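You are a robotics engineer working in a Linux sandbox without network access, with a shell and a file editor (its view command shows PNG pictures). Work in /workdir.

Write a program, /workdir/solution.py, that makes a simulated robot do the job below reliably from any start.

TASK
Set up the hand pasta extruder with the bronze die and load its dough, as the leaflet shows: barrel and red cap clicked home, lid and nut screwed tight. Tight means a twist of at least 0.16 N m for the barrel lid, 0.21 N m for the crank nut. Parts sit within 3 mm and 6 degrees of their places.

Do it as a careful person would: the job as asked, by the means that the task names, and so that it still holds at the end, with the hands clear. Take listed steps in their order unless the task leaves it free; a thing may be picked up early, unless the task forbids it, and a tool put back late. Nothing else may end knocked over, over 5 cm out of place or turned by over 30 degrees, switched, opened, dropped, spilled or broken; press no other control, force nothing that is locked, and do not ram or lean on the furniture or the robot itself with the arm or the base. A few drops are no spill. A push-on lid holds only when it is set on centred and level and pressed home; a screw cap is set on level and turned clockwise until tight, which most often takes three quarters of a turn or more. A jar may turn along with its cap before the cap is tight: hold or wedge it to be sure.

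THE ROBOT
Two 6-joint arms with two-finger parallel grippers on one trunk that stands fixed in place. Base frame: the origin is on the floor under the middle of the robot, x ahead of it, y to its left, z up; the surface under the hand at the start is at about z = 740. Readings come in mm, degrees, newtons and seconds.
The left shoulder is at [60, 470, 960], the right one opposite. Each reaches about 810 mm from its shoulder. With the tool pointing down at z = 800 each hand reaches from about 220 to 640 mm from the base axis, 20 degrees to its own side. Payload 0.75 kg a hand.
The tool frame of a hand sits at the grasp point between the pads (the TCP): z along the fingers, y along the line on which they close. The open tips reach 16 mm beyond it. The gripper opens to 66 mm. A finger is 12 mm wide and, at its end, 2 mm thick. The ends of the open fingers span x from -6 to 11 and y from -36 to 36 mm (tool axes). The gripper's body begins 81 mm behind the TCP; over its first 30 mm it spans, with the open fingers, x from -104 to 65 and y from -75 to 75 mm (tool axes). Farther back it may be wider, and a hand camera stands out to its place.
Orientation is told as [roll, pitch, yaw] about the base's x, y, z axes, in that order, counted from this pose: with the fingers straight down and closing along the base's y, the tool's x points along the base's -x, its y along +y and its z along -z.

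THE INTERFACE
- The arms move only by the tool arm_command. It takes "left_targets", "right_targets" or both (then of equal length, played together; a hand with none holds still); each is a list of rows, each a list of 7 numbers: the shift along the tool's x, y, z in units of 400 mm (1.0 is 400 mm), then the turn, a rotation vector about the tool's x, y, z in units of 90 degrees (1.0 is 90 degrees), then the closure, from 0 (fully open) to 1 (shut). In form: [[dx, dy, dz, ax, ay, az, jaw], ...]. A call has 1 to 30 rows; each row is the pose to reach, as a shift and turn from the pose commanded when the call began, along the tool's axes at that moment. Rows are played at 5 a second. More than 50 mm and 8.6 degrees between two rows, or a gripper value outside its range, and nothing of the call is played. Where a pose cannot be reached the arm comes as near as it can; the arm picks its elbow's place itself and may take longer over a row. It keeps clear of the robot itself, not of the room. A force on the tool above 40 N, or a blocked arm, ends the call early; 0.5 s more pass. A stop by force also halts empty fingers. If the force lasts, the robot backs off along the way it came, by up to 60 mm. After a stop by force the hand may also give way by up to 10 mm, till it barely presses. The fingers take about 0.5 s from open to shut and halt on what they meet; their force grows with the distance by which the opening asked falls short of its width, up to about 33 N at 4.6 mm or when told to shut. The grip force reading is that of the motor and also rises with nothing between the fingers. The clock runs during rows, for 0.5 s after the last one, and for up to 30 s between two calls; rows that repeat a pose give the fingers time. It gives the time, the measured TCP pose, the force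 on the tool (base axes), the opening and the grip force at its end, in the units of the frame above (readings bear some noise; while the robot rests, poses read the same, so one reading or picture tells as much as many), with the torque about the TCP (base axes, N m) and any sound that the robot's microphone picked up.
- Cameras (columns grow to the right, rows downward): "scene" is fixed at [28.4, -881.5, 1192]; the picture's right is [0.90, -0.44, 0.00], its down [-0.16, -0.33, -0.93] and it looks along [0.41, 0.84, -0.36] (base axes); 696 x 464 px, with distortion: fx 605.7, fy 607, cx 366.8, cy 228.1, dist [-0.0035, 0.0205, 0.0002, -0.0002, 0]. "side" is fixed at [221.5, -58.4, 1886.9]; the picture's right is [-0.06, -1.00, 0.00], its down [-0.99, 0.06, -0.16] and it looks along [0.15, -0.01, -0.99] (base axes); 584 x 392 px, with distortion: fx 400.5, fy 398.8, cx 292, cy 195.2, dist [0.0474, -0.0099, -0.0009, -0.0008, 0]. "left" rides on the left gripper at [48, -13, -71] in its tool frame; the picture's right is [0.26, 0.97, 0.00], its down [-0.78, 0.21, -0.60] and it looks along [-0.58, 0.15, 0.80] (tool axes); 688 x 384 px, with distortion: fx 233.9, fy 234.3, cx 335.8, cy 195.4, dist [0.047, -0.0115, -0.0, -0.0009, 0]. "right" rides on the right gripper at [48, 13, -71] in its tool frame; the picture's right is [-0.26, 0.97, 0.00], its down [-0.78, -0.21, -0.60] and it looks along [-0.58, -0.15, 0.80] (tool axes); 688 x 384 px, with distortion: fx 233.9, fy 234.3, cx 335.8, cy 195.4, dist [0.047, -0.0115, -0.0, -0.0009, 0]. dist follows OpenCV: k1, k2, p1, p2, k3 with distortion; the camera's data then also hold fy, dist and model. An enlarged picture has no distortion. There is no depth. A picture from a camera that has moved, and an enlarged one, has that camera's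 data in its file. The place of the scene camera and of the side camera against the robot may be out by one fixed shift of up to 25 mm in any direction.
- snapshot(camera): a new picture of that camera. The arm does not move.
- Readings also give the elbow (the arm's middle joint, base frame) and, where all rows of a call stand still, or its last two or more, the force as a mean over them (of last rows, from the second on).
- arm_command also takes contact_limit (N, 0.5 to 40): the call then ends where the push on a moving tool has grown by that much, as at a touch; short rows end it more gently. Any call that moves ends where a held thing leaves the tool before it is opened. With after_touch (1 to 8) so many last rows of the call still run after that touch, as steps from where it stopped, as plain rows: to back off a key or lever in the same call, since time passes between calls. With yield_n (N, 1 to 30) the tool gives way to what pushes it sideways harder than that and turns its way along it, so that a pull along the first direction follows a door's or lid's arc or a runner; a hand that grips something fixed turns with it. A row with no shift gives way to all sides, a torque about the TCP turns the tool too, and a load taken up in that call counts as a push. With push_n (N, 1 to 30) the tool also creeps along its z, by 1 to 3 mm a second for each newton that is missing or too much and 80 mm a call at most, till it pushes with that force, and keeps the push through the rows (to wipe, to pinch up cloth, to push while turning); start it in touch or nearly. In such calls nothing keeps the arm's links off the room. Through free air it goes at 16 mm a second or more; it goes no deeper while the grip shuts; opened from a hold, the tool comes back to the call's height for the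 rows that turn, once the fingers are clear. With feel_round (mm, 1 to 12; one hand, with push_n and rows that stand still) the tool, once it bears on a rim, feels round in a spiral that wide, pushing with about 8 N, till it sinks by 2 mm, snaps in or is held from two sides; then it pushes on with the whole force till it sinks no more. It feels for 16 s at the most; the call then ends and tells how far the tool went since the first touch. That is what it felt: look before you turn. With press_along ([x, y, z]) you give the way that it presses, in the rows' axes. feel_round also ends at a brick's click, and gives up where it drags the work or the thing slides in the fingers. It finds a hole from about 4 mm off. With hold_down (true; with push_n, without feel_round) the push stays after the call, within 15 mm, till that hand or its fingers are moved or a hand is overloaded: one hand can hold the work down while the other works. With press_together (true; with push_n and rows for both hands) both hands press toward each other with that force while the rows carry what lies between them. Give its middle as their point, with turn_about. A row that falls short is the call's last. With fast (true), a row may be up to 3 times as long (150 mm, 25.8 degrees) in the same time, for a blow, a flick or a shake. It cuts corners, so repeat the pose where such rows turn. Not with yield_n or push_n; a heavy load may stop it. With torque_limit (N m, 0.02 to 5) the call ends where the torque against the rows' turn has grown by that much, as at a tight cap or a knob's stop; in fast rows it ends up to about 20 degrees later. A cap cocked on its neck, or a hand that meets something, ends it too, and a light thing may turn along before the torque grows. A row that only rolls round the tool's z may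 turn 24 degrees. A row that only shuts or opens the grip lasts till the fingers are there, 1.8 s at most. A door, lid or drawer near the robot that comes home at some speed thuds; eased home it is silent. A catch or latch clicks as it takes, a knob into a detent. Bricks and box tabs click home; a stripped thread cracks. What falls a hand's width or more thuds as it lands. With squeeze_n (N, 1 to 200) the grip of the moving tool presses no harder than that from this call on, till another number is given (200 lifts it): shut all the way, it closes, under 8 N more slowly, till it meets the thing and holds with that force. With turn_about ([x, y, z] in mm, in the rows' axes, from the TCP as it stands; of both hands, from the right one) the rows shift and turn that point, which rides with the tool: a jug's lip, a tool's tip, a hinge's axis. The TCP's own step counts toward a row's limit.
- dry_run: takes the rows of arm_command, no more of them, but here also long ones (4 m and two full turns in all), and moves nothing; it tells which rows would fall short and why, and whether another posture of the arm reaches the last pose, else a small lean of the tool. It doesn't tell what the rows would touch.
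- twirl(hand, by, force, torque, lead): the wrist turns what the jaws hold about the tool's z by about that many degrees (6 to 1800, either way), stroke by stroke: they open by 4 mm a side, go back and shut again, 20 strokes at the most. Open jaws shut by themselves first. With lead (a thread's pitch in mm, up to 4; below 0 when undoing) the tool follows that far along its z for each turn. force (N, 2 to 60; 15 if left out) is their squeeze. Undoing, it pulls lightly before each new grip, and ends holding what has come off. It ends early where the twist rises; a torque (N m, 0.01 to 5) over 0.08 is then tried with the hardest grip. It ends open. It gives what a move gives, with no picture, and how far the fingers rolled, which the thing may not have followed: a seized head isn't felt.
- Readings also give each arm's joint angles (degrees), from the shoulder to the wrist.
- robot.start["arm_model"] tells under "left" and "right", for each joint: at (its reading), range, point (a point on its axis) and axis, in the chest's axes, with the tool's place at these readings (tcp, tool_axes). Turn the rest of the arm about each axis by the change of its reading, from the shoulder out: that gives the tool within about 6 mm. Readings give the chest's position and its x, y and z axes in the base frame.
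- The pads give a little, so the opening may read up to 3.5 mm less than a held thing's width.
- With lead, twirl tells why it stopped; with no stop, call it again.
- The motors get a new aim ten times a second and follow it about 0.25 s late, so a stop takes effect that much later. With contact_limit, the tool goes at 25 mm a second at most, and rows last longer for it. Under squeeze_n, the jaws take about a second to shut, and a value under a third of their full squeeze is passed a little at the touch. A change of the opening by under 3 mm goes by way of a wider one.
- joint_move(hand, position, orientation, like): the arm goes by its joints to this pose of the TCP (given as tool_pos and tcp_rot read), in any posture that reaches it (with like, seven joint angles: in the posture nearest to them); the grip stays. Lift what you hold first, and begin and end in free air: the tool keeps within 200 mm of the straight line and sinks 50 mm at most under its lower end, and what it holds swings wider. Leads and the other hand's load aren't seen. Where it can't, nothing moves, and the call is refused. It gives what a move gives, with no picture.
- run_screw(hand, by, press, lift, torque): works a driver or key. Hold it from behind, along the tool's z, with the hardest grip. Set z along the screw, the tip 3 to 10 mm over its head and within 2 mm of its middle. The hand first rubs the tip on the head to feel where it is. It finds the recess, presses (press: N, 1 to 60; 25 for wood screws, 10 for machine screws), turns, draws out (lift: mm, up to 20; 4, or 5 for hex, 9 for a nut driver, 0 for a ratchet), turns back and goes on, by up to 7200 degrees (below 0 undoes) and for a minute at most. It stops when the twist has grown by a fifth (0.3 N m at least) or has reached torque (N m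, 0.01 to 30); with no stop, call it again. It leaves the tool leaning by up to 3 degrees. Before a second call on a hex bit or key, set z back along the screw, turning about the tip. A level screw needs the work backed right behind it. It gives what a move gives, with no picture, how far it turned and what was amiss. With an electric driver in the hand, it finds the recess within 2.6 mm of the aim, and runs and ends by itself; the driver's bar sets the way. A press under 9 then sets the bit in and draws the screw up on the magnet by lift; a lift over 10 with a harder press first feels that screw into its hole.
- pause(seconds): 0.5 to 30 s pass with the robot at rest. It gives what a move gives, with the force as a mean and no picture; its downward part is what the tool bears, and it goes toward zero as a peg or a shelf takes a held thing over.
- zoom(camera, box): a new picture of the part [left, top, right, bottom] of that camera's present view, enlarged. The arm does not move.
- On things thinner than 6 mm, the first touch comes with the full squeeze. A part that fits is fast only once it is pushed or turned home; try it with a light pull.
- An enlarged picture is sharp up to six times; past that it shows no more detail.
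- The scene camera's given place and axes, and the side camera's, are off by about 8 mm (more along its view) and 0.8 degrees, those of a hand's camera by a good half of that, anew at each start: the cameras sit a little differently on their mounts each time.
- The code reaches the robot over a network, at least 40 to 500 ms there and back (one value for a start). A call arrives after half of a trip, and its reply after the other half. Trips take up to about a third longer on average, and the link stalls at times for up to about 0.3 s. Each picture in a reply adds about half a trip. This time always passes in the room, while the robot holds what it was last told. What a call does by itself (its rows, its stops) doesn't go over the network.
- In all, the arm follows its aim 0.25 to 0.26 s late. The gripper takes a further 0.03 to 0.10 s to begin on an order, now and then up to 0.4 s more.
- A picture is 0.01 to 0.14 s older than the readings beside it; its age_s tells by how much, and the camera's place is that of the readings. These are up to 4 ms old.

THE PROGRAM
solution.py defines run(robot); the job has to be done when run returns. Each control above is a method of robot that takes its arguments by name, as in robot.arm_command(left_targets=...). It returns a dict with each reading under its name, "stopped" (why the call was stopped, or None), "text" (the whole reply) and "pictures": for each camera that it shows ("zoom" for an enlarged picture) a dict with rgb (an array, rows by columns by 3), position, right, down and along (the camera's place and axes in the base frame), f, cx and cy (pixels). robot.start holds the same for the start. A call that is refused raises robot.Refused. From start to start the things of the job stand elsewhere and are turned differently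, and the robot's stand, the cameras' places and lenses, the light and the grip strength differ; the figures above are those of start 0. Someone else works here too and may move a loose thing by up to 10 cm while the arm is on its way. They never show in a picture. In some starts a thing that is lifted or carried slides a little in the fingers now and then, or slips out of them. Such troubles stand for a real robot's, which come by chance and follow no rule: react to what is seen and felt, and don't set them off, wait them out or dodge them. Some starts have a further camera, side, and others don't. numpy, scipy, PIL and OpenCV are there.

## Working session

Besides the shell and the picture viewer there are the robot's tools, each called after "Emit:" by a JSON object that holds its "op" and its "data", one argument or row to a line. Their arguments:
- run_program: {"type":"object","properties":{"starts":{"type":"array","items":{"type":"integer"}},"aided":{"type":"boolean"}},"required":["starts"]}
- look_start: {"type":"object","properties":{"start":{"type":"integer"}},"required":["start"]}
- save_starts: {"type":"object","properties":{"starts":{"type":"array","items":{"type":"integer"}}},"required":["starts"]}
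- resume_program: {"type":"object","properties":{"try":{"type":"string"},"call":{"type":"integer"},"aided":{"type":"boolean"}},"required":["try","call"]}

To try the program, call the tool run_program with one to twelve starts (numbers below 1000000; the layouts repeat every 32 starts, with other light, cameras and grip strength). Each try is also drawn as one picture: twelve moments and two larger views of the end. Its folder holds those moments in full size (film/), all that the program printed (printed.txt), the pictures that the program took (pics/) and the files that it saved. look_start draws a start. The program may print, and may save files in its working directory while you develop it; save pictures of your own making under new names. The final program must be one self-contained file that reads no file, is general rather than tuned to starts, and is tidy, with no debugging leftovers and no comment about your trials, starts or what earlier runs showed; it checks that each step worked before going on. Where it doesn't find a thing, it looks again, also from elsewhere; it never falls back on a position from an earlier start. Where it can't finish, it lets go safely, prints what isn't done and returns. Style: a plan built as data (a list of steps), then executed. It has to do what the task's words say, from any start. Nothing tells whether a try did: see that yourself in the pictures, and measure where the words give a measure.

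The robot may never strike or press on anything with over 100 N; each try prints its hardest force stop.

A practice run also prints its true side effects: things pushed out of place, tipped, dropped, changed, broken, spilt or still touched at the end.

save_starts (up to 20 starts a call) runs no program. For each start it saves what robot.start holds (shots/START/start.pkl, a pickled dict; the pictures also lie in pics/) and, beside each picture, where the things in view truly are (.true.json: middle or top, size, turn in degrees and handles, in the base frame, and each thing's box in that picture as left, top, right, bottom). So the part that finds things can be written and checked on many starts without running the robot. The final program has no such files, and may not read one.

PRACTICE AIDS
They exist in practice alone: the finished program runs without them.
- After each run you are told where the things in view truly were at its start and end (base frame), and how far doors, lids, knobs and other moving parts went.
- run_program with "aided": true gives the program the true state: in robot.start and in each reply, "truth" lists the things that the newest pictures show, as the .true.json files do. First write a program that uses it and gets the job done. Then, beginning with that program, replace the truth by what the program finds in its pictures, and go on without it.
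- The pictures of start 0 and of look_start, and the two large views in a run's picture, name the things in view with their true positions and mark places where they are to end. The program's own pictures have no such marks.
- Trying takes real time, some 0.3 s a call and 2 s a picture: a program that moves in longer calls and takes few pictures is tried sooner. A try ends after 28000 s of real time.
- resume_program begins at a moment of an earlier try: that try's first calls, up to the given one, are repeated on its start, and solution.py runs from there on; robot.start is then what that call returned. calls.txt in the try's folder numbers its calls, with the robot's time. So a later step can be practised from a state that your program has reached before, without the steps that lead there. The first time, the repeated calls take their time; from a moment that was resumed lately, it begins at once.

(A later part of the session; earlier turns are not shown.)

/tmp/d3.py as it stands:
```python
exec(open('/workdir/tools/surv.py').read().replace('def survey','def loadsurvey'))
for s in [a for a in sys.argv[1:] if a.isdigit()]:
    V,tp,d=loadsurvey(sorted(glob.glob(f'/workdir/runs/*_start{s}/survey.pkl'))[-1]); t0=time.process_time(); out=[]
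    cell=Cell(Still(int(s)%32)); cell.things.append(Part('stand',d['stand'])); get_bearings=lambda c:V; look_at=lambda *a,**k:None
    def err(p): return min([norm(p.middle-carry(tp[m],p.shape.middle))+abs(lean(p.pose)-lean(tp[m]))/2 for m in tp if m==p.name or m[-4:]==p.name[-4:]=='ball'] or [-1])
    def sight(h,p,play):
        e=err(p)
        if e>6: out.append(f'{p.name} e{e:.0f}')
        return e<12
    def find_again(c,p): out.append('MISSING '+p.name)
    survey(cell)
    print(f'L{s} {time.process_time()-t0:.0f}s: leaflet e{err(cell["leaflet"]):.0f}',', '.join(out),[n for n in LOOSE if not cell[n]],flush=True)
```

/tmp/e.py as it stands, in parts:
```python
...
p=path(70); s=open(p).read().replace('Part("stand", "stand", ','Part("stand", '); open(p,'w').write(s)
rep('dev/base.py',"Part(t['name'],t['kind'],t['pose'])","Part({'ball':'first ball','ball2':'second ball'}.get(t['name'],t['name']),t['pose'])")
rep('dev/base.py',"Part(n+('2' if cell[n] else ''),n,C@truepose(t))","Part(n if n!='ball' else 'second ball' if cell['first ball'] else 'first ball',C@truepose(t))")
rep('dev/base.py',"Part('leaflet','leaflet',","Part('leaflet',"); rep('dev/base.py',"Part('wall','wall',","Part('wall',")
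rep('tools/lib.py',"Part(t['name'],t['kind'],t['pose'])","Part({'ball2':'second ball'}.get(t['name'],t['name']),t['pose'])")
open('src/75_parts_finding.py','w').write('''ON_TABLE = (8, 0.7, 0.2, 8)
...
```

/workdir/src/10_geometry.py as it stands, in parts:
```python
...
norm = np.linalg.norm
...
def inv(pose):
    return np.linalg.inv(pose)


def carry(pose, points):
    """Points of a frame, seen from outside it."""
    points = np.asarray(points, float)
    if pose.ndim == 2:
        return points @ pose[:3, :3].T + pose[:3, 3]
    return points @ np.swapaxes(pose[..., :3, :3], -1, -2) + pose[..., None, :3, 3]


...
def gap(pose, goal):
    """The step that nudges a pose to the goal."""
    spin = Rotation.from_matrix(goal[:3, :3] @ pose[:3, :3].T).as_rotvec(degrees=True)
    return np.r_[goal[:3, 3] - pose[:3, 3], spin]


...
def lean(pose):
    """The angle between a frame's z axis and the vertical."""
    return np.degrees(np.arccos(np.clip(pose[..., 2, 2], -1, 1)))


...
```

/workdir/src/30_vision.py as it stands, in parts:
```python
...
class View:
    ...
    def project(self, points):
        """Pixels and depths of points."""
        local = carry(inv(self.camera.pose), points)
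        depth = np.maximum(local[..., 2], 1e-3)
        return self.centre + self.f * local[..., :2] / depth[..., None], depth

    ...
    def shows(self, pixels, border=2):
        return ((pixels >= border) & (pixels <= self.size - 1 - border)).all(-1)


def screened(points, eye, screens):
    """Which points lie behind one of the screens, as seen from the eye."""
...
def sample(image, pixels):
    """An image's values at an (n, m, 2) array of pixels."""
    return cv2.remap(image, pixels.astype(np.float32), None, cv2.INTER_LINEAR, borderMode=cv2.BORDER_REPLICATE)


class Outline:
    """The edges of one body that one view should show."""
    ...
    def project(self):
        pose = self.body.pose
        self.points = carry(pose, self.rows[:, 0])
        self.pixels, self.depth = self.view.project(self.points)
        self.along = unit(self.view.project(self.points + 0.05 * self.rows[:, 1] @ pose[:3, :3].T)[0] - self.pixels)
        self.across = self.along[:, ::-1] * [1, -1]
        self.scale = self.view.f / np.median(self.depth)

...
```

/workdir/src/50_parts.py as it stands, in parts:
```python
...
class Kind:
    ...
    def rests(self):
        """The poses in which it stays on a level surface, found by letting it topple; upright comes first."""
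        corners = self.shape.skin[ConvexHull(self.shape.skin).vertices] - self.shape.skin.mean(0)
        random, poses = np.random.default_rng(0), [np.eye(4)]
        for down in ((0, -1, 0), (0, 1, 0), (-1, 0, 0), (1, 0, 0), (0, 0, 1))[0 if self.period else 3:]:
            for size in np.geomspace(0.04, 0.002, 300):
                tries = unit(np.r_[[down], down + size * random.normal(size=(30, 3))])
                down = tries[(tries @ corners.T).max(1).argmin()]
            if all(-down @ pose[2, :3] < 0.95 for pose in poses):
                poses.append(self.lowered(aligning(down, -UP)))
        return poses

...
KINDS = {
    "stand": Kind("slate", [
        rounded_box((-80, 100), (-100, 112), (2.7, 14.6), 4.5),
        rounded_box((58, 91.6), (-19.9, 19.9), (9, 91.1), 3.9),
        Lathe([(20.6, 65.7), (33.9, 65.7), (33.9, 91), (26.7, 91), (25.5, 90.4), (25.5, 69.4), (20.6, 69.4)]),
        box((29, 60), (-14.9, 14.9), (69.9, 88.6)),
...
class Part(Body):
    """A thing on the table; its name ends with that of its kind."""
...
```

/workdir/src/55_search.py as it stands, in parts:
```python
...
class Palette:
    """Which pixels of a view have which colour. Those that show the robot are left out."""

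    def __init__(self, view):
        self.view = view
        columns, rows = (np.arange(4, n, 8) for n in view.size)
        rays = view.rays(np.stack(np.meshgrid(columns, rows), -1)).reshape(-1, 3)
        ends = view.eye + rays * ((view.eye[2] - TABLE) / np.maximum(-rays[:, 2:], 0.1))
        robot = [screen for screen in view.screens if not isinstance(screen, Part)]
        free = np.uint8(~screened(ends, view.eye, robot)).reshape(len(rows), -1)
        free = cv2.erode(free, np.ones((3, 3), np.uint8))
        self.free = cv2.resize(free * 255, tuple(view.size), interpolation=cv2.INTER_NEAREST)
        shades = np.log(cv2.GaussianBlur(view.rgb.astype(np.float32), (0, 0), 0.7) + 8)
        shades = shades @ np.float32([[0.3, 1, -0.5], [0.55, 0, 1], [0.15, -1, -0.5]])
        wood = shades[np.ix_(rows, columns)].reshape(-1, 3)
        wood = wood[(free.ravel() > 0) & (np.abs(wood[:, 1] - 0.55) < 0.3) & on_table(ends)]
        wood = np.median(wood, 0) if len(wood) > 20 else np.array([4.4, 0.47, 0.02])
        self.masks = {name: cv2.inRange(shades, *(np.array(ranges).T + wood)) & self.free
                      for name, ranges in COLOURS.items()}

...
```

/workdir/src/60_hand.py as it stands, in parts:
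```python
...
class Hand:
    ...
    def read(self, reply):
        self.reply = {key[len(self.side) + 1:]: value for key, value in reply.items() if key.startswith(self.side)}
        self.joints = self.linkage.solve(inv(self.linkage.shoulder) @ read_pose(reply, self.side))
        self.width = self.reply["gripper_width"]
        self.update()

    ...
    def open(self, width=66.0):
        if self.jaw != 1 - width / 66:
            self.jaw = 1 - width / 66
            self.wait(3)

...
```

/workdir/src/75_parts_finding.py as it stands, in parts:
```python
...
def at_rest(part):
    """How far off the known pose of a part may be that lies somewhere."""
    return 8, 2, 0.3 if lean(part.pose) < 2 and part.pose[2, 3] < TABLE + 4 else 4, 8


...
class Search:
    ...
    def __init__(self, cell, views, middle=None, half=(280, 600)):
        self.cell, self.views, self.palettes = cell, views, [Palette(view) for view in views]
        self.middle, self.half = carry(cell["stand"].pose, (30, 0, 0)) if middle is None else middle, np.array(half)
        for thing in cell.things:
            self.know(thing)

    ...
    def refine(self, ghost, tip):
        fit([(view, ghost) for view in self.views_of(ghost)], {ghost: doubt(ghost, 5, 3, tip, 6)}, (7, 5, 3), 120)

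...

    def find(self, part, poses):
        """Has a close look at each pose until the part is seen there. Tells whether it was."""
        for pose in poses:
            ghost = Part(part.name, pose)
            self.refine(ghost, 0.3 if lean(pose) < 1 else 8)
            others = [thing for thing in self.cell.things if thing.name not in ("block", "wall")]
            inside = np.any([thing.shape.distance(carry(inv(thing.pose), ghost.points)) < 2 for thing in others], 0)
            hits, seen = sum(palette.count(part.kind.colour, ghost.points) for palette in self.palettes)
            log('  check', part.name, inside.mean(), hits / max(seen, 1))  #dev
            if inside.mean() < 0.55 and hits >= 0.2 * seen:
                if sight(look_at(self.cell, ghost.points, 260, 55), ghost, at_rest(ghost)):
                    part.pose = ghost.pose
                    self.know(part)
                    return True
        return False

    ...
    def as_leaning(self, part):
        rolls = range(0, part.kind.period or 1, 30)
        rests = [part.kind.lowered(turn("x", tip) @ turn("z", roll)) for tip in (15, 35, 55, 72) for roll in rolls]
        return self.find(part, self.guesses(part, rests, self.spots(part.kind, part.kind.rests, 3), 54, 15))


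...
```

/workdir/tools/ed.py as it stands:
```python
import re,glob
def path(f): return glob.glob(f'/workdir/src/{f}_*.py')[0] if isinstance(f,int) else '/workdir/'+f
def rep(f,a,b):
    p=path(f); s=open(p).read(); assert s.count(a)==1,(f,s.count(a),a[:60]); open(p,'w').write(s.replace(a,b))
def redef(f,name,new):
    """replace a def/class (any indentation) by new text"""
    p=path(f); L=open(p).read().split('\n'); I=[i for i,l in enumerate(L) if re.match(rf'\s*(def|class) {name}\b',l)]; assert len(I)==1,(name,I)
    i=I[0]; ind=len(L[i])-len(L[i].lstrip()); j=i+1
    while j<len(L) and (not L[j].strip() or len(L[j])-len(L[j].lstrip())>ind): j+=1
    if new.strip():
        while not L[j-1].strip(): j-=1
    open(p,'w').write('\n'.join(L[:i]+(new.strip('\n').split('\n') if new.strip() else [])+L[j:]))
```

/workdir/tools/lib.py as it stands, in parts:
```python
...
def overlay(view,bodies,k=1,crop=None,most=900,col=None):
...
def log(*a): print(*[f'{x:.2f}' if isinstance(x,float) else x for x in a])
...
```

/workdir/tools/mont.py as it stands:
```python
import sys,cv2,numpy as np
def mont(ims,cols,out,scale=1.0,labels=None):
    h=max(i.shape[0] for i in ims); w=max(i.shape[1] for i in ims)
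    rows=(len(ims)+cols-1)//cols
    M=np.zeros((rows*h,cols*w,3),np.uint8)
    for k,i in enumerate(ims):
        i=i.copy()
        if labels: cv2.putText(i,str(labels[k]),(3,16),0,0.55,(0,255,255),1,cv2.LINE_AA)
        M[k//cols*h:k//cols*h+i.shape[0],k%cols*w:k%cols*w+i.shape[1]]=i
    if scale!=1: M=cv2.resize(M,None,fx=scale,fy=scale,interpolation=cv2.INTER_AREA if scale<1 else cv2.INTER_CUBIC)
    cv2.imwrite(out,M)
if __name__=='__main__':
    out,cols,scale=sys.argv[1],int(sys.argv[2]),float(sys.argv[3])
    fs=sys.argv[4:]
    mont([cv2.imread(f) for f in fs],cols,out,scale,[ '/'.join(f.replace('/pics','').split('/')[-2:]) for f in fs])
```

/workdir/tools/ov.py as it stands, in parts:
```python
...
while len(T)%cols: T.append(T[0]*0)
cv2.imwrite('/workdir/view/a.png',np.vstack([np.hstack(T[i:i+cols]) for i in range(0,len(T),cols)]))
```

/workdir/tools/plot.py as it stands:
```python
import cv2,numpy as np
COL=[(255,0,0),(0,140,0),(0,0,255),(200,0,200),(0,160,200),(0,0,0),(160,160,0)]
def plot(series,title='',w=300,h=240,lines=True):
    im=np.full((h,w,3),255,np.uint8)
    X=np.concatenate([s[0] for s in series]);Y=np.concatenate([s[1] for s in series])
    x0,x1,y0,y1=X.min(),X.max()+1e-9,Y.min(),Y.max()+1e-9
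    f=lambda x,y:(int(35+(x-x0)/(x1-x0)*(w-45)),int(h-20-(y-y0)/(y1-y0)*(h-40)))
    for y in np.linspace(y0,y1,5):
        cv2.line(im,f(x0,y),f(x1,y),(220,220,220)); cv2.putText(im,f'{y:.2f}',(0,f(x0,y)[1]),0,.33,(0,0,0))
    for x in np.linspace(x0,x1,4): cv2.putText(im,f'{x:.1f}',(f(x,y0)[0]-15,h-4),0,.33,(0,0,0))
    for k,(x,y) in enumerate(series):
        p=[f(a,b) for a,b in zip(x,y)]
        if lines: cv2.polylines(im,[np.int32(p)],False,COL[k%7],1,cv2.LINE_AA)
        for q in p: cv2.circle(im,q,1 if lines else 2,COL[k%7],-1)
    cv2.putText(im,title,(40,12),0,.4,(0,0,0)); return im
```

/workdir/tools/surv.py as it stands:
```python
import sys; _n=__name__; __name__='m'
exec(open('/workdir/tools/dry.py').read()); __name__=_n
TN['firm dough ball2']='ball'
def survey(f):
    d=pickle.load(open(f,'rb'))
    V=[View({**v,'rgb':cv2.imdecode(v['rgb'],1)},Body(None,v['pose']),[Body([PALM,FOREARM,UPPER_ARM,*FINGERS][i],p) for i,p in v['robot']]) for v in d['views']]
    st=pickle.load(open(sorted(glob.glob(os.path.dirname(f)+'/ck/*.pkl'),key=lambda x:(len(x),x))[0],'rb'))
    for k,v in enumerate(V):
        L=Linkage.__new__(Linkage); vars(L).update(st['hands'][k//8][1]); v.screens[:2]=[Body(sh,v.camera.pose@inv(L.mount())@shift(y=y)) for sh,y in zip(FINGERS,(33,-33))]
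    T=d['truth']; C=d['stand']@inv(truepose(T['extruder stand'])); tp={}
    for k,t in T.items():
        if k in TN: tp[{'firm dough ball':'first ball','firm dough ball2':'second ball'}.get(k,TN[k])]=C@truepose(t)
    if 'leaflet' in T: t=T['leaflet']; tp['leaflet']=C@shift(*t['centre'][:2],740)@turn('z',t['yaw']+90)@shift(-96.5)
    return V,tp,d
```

```bash
cd /workdir && cat > /tmp/d8.py <<'E'
exec(open('/workdir/tools/surv.py').read().replace('def survey','def loadsurvey'))
ims=[];cr=[]
for s in (1,11,18,8):
    V,tp,d=loadsurvey(f'/workdir/runs/041_start{s}/survey.pkl'); W=[]
    g=np.stack(np.meshgrid(np.arange(-350,650,3.),np.arange(750,-750,-3.)),-1); P=carry(d['stand'],np.dstack([g,0*g[...,0]]))
    for v in V:
        px,dep=v.project(P); w=sample(v.rgb,px).astype(np.float32); w[~v.shows(px)|(sample(Palette(v).free,px)<255)]=np.nan; W.append(w)
    im=np.uint8(np.nan_to_num(np.nanmedian(W,0)))[:,:,::-1].copy()
    for x in(-245,300): cv2.line(im,((x+350)//3,0),((x+350)//3,500),(0,255,0))
    for y in(-575,575): cv2.line(im,(0,(750-y)//3),(333,(750-y)//3),(0,255,0))
    ims.append(im); p=Part('crank',tp['crank']); v=max(V,key=lambda v:Outline(v,p).share/norm(v.eye-p.middle)); cr.append(overlay(v,[p],4,334))
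cv2.imwrite('/workdir/view/a.png',np.vstack([np.hstack(ims),np.hstack(cr)]))
E
rm -f view/a.png; export OMP_NUM_THREADS=1 OPENBLAS_NUM_THREADS=1; python3 /tmp/d8.py 2>&1 | grep -v -i warn | tail -3
```

```text
  im=np.uint8(np.nan_to_num(np.nanmedian(W,0)))[:,:,::-1].copy()
```

View /workdir/view/a.png

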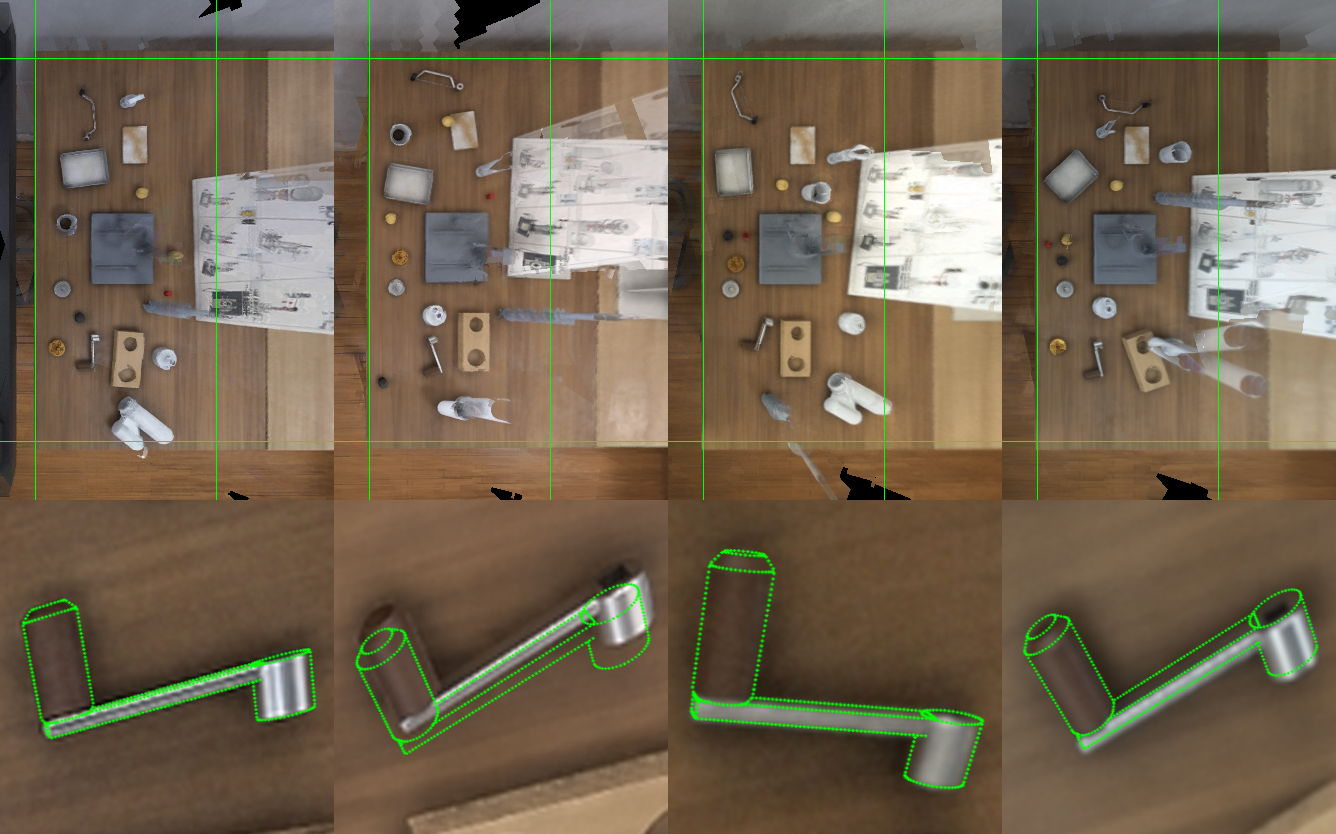

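```bash
cd /workdir && python3 - <<'E'
exec(open('tools/ed.py').read())
rep(55,'''Those that show the robot are left out."""

    def __init__(self, view):''','''Left out are the robot and, given the stand, all beyond the table."""

    def __init__(self, view, stand=None):''')
rep(55,'''        free = np.uint8(~screened(ends, view.eye, robot)).reshape(len(rows), -1)
        free = cv2.erode(free, np.ones((3, 3), np.uint8))
''','''        free = cv2.erode(np.uint8(~screened(ends, view.eye, robot)).reshape(len(rows), -1), None)
        if stand:
            free *= (np.abs(carry(inv(stand.pose), ends)[:, :2] - TOP_MIDDLE) < TOP_HALF).all(1).reshape(free.shape)
''')
rep(10,'UP = np','TOP_MIDDLE, TOP_HALF = np.array([100.0, 0.0]), np.array([345.0, 595.0])    # the table top, seen from the stand\nUP = np')
rep(75,'[Palette(view) for view in views]','[Palette(view, cell["stand"]) for view in views]')
s=open('/tmp/d3.py').read().replace("        if e>6:","        log('ERR',p.name,gap(tp.get(p.name,p.pose),p.pose))\n        if e>6:"); open('/tmp/d3.py','w').write(s)
E
export OMP_NUM_THREADS=1 OPENBLAS_NUM_THREADS=1; timeout 40 python3 -u /tmp/d3.py -v 18 | grep -i "crank\|barrel" | head -12; python3 - <<'E'
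exec(open('/workdir/tools/lib.py').read())
for n,k in KINDS.items():
    if k.grips: print(n,*[(r[2].round(2)) for r in k.rests[1:]])
E
```

```text
  guess barrel [ 694.3 -491.9  740. ] 0.4 [ 697.3 -494.9  765.8] 92.7
  check barrel 0.0 1.0
ERR barrel [-132.2   77.4   -1.8  -88.4 -151.   -14.5]
  guess crank [ 439.3 -296.9  740. ] 0.3 [ 430.3 -293.9  750.9] 90.0
  check crank 0.0 0.5
ERR crank [  1.2  -1.    2.6  -8.5 -14.8  -0.5]
  guess crank [ 429.3 -496.9  740. ] 0.2 [ 453.3 -535.9  750.9] 90.0
  guess crank [ 464.3 -456.9  740. ] 0.2 [ 506.3 -441.9  750.9] 90.0
  check crank 0.0 0.4
ERR crank [  -8.3 -221.5   -3.1    0.8   -2.1   45.8]
  check crank 0.0 0.0
  guess crank [ 439.3 -296.9  740. ] 0.3 [ 430.3 -293.9  750.9] 90.0
pan [0. 0. 1. 0.]
wire arm [ 0.01  0.58 -0.81 21.19] [-0.01 -1.    0.    8.87]
die [-1.    0.02 -0.   24.36] [0. 0. 1. 0.]
cap [-1.    0.09  0.    8.27] [ 0.   0.   1.  -0.4]
barrel [-0.1   0.99 -0.05 32.01] [-0.1  -0.99 -0.05 32.01]
funnel [-0.99 -0.09  0.14 24.26] [ 0.   0.   1.  -0.4]
auger [ 0.03  1.    0.   19.17] [-0.09 -1.   -0.   19.21] [ 0.97  0.23  0.   19.17] [-0.99  0.17  0.   19.17] [ 0.91 -0.41  0.   19.17]
lid [-1.    0.02 -0.   29.47] [ 0.   0.   1.  -0.5]
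crank [ 0.    1.    0.   10.87] [ 0.   -1.    0.   10.87]
nut [-1.    0.05  0.   14.02] [ 0.   0.   1.  -0.4]
ball
pusher [ 0.    1.    0.07 15.95] [ 0.   -1.    0.07 15.95] [ 1.   -0.04  0.   16.04] [-1.    0.04 -0.   16.04]
```

```bash
cd /workdir && python3 - <<'E'
exec(open('tools/ed.py').read())
rep(50,'(1, 0, 0), (0, 0, 1))[','(1, 0, 0), (0.02, 0, 1))[')
rep(75,'def find(self, part, poses):','def find(self, part, poses, tip=0.5):')
rep(75,'self.refine(ghost, 0.3 if lean(pose) < 1 else 8)','self.refine(ghost, tip)')
rep(75,'54, 15))','54, 15), 10)')
rep(75,'TABLE + 4 else 4, 8','TABLE + 4 else 2, 8')
E
export OMP_NUM_THREADS=1 OPENBLAS_NUM_THREADS=1; (python3 /tmp/d3.py 1 4 6 7 8 10 11 > /tmp/a.txt 2>&1 & python3 /tmp/d3.py 12 18  > /tmp/b.txt 2>&1;  python3 /tmp/d3.py -v 13 | grep "barrel" >> /tmp/b.txt; wait); cat /tmp/a.txt /tmp/b.txt | sed 's/array//g; s/  */ /g'
```

```text
L1 21s: leaflet e3 []
L4 27s: leaflet e1 pan e7, first ball e6, wire arm e8, barrel e7, crank e10 []
L6 29s: leaflet e3 funnel e578 []
L7 28s: leaflet e4 []
L8 23s: leaflet e-1 []
L10 25s: leaflet e2 nut e6 []
L11 29s: leaflet e4 block e6, nut e9, barrel e8, lid e9, crank e498, crank e319 []
L12 24s: leaflet e4 funnel e624 []
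L18 25s: leaflet e5 []
 guess barrel [602.6 -90.5 740. ] 0.2 [ 620.6 -105.5 815. ] 0.0
 guess barrel [ 587.6 -223. 740. ] 0.2 [ 620.6 -241. 815. ] 0.0
 guess barrel [650.1 -93. 740. ] 0.2 [671.1 -87. 765.8] 92.7
 check barrel 0.0 1.0
ERR barrel [ 0.5 -6.7 24.9 -20.5 30.2 -0.5]
 check barrel 0.0 0.6
ERR barrel [ -14.2 -93.7 -15.8 -49. -48.5 -123.3]
 check barrel 0.0 0.9
ERR barrel [ 26.5 5.8 -15.9 23.2 -49.4 -0.5]
 guess barrel [ 605.1 -103. 740. ] 0.2 [ 659.1 -139. 815. ] 0.0
 guess barrel [652.6 -95.5 740. ] 0.2 [667.6 -89.5 765.8] 92.7
 guess barrel [635.1 -50.5 740. ] 0.2 [671.1 -83.5 765.8] 92.7
 guess barrel [595.1 -48. 740. ] 0.2 [661.1 -81. 765.8] 92.7
 guess barrel [ 610.1 -165.5 740. ] 0.2 [ 646.1 -147.5 815. ] 0.0
 check barrel 0.1 1.0
ERR barrel [ 0.8 -6.5 24.6 -20.5 30.3 -0.5]
 check barrel 0.0 1.0
ERR barrel [ 0.9 -6.5 23.8 -20.7 30.4 -1.1]
 check barrel 0.0 0.7
ERR barrel [ 17.8 -4. -11.8 -49.2 -50.3 -124.9]
 guess barrel [ 605.1 -103. 740. ] 0.2 [647.1 -88. 799.8] 55.0
 guess barrel [652.6 -95.5 740. ] 0.3 [643.6 -86.5 807.5] 35.0
 guess barrel [552.6 -70.5 740. ] 0.2 [597.6 -31.5 824.7] 15.0
 check barrel 0.0 1.0
ERR barrel [ 7.9 -10.9 4.7 -12.4 -9.9 2.3]
L13 172s: leaflet e4 barrel e43, barrel e186, barrel e66, barrel e44, barrel e45, barrel e94 []
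```

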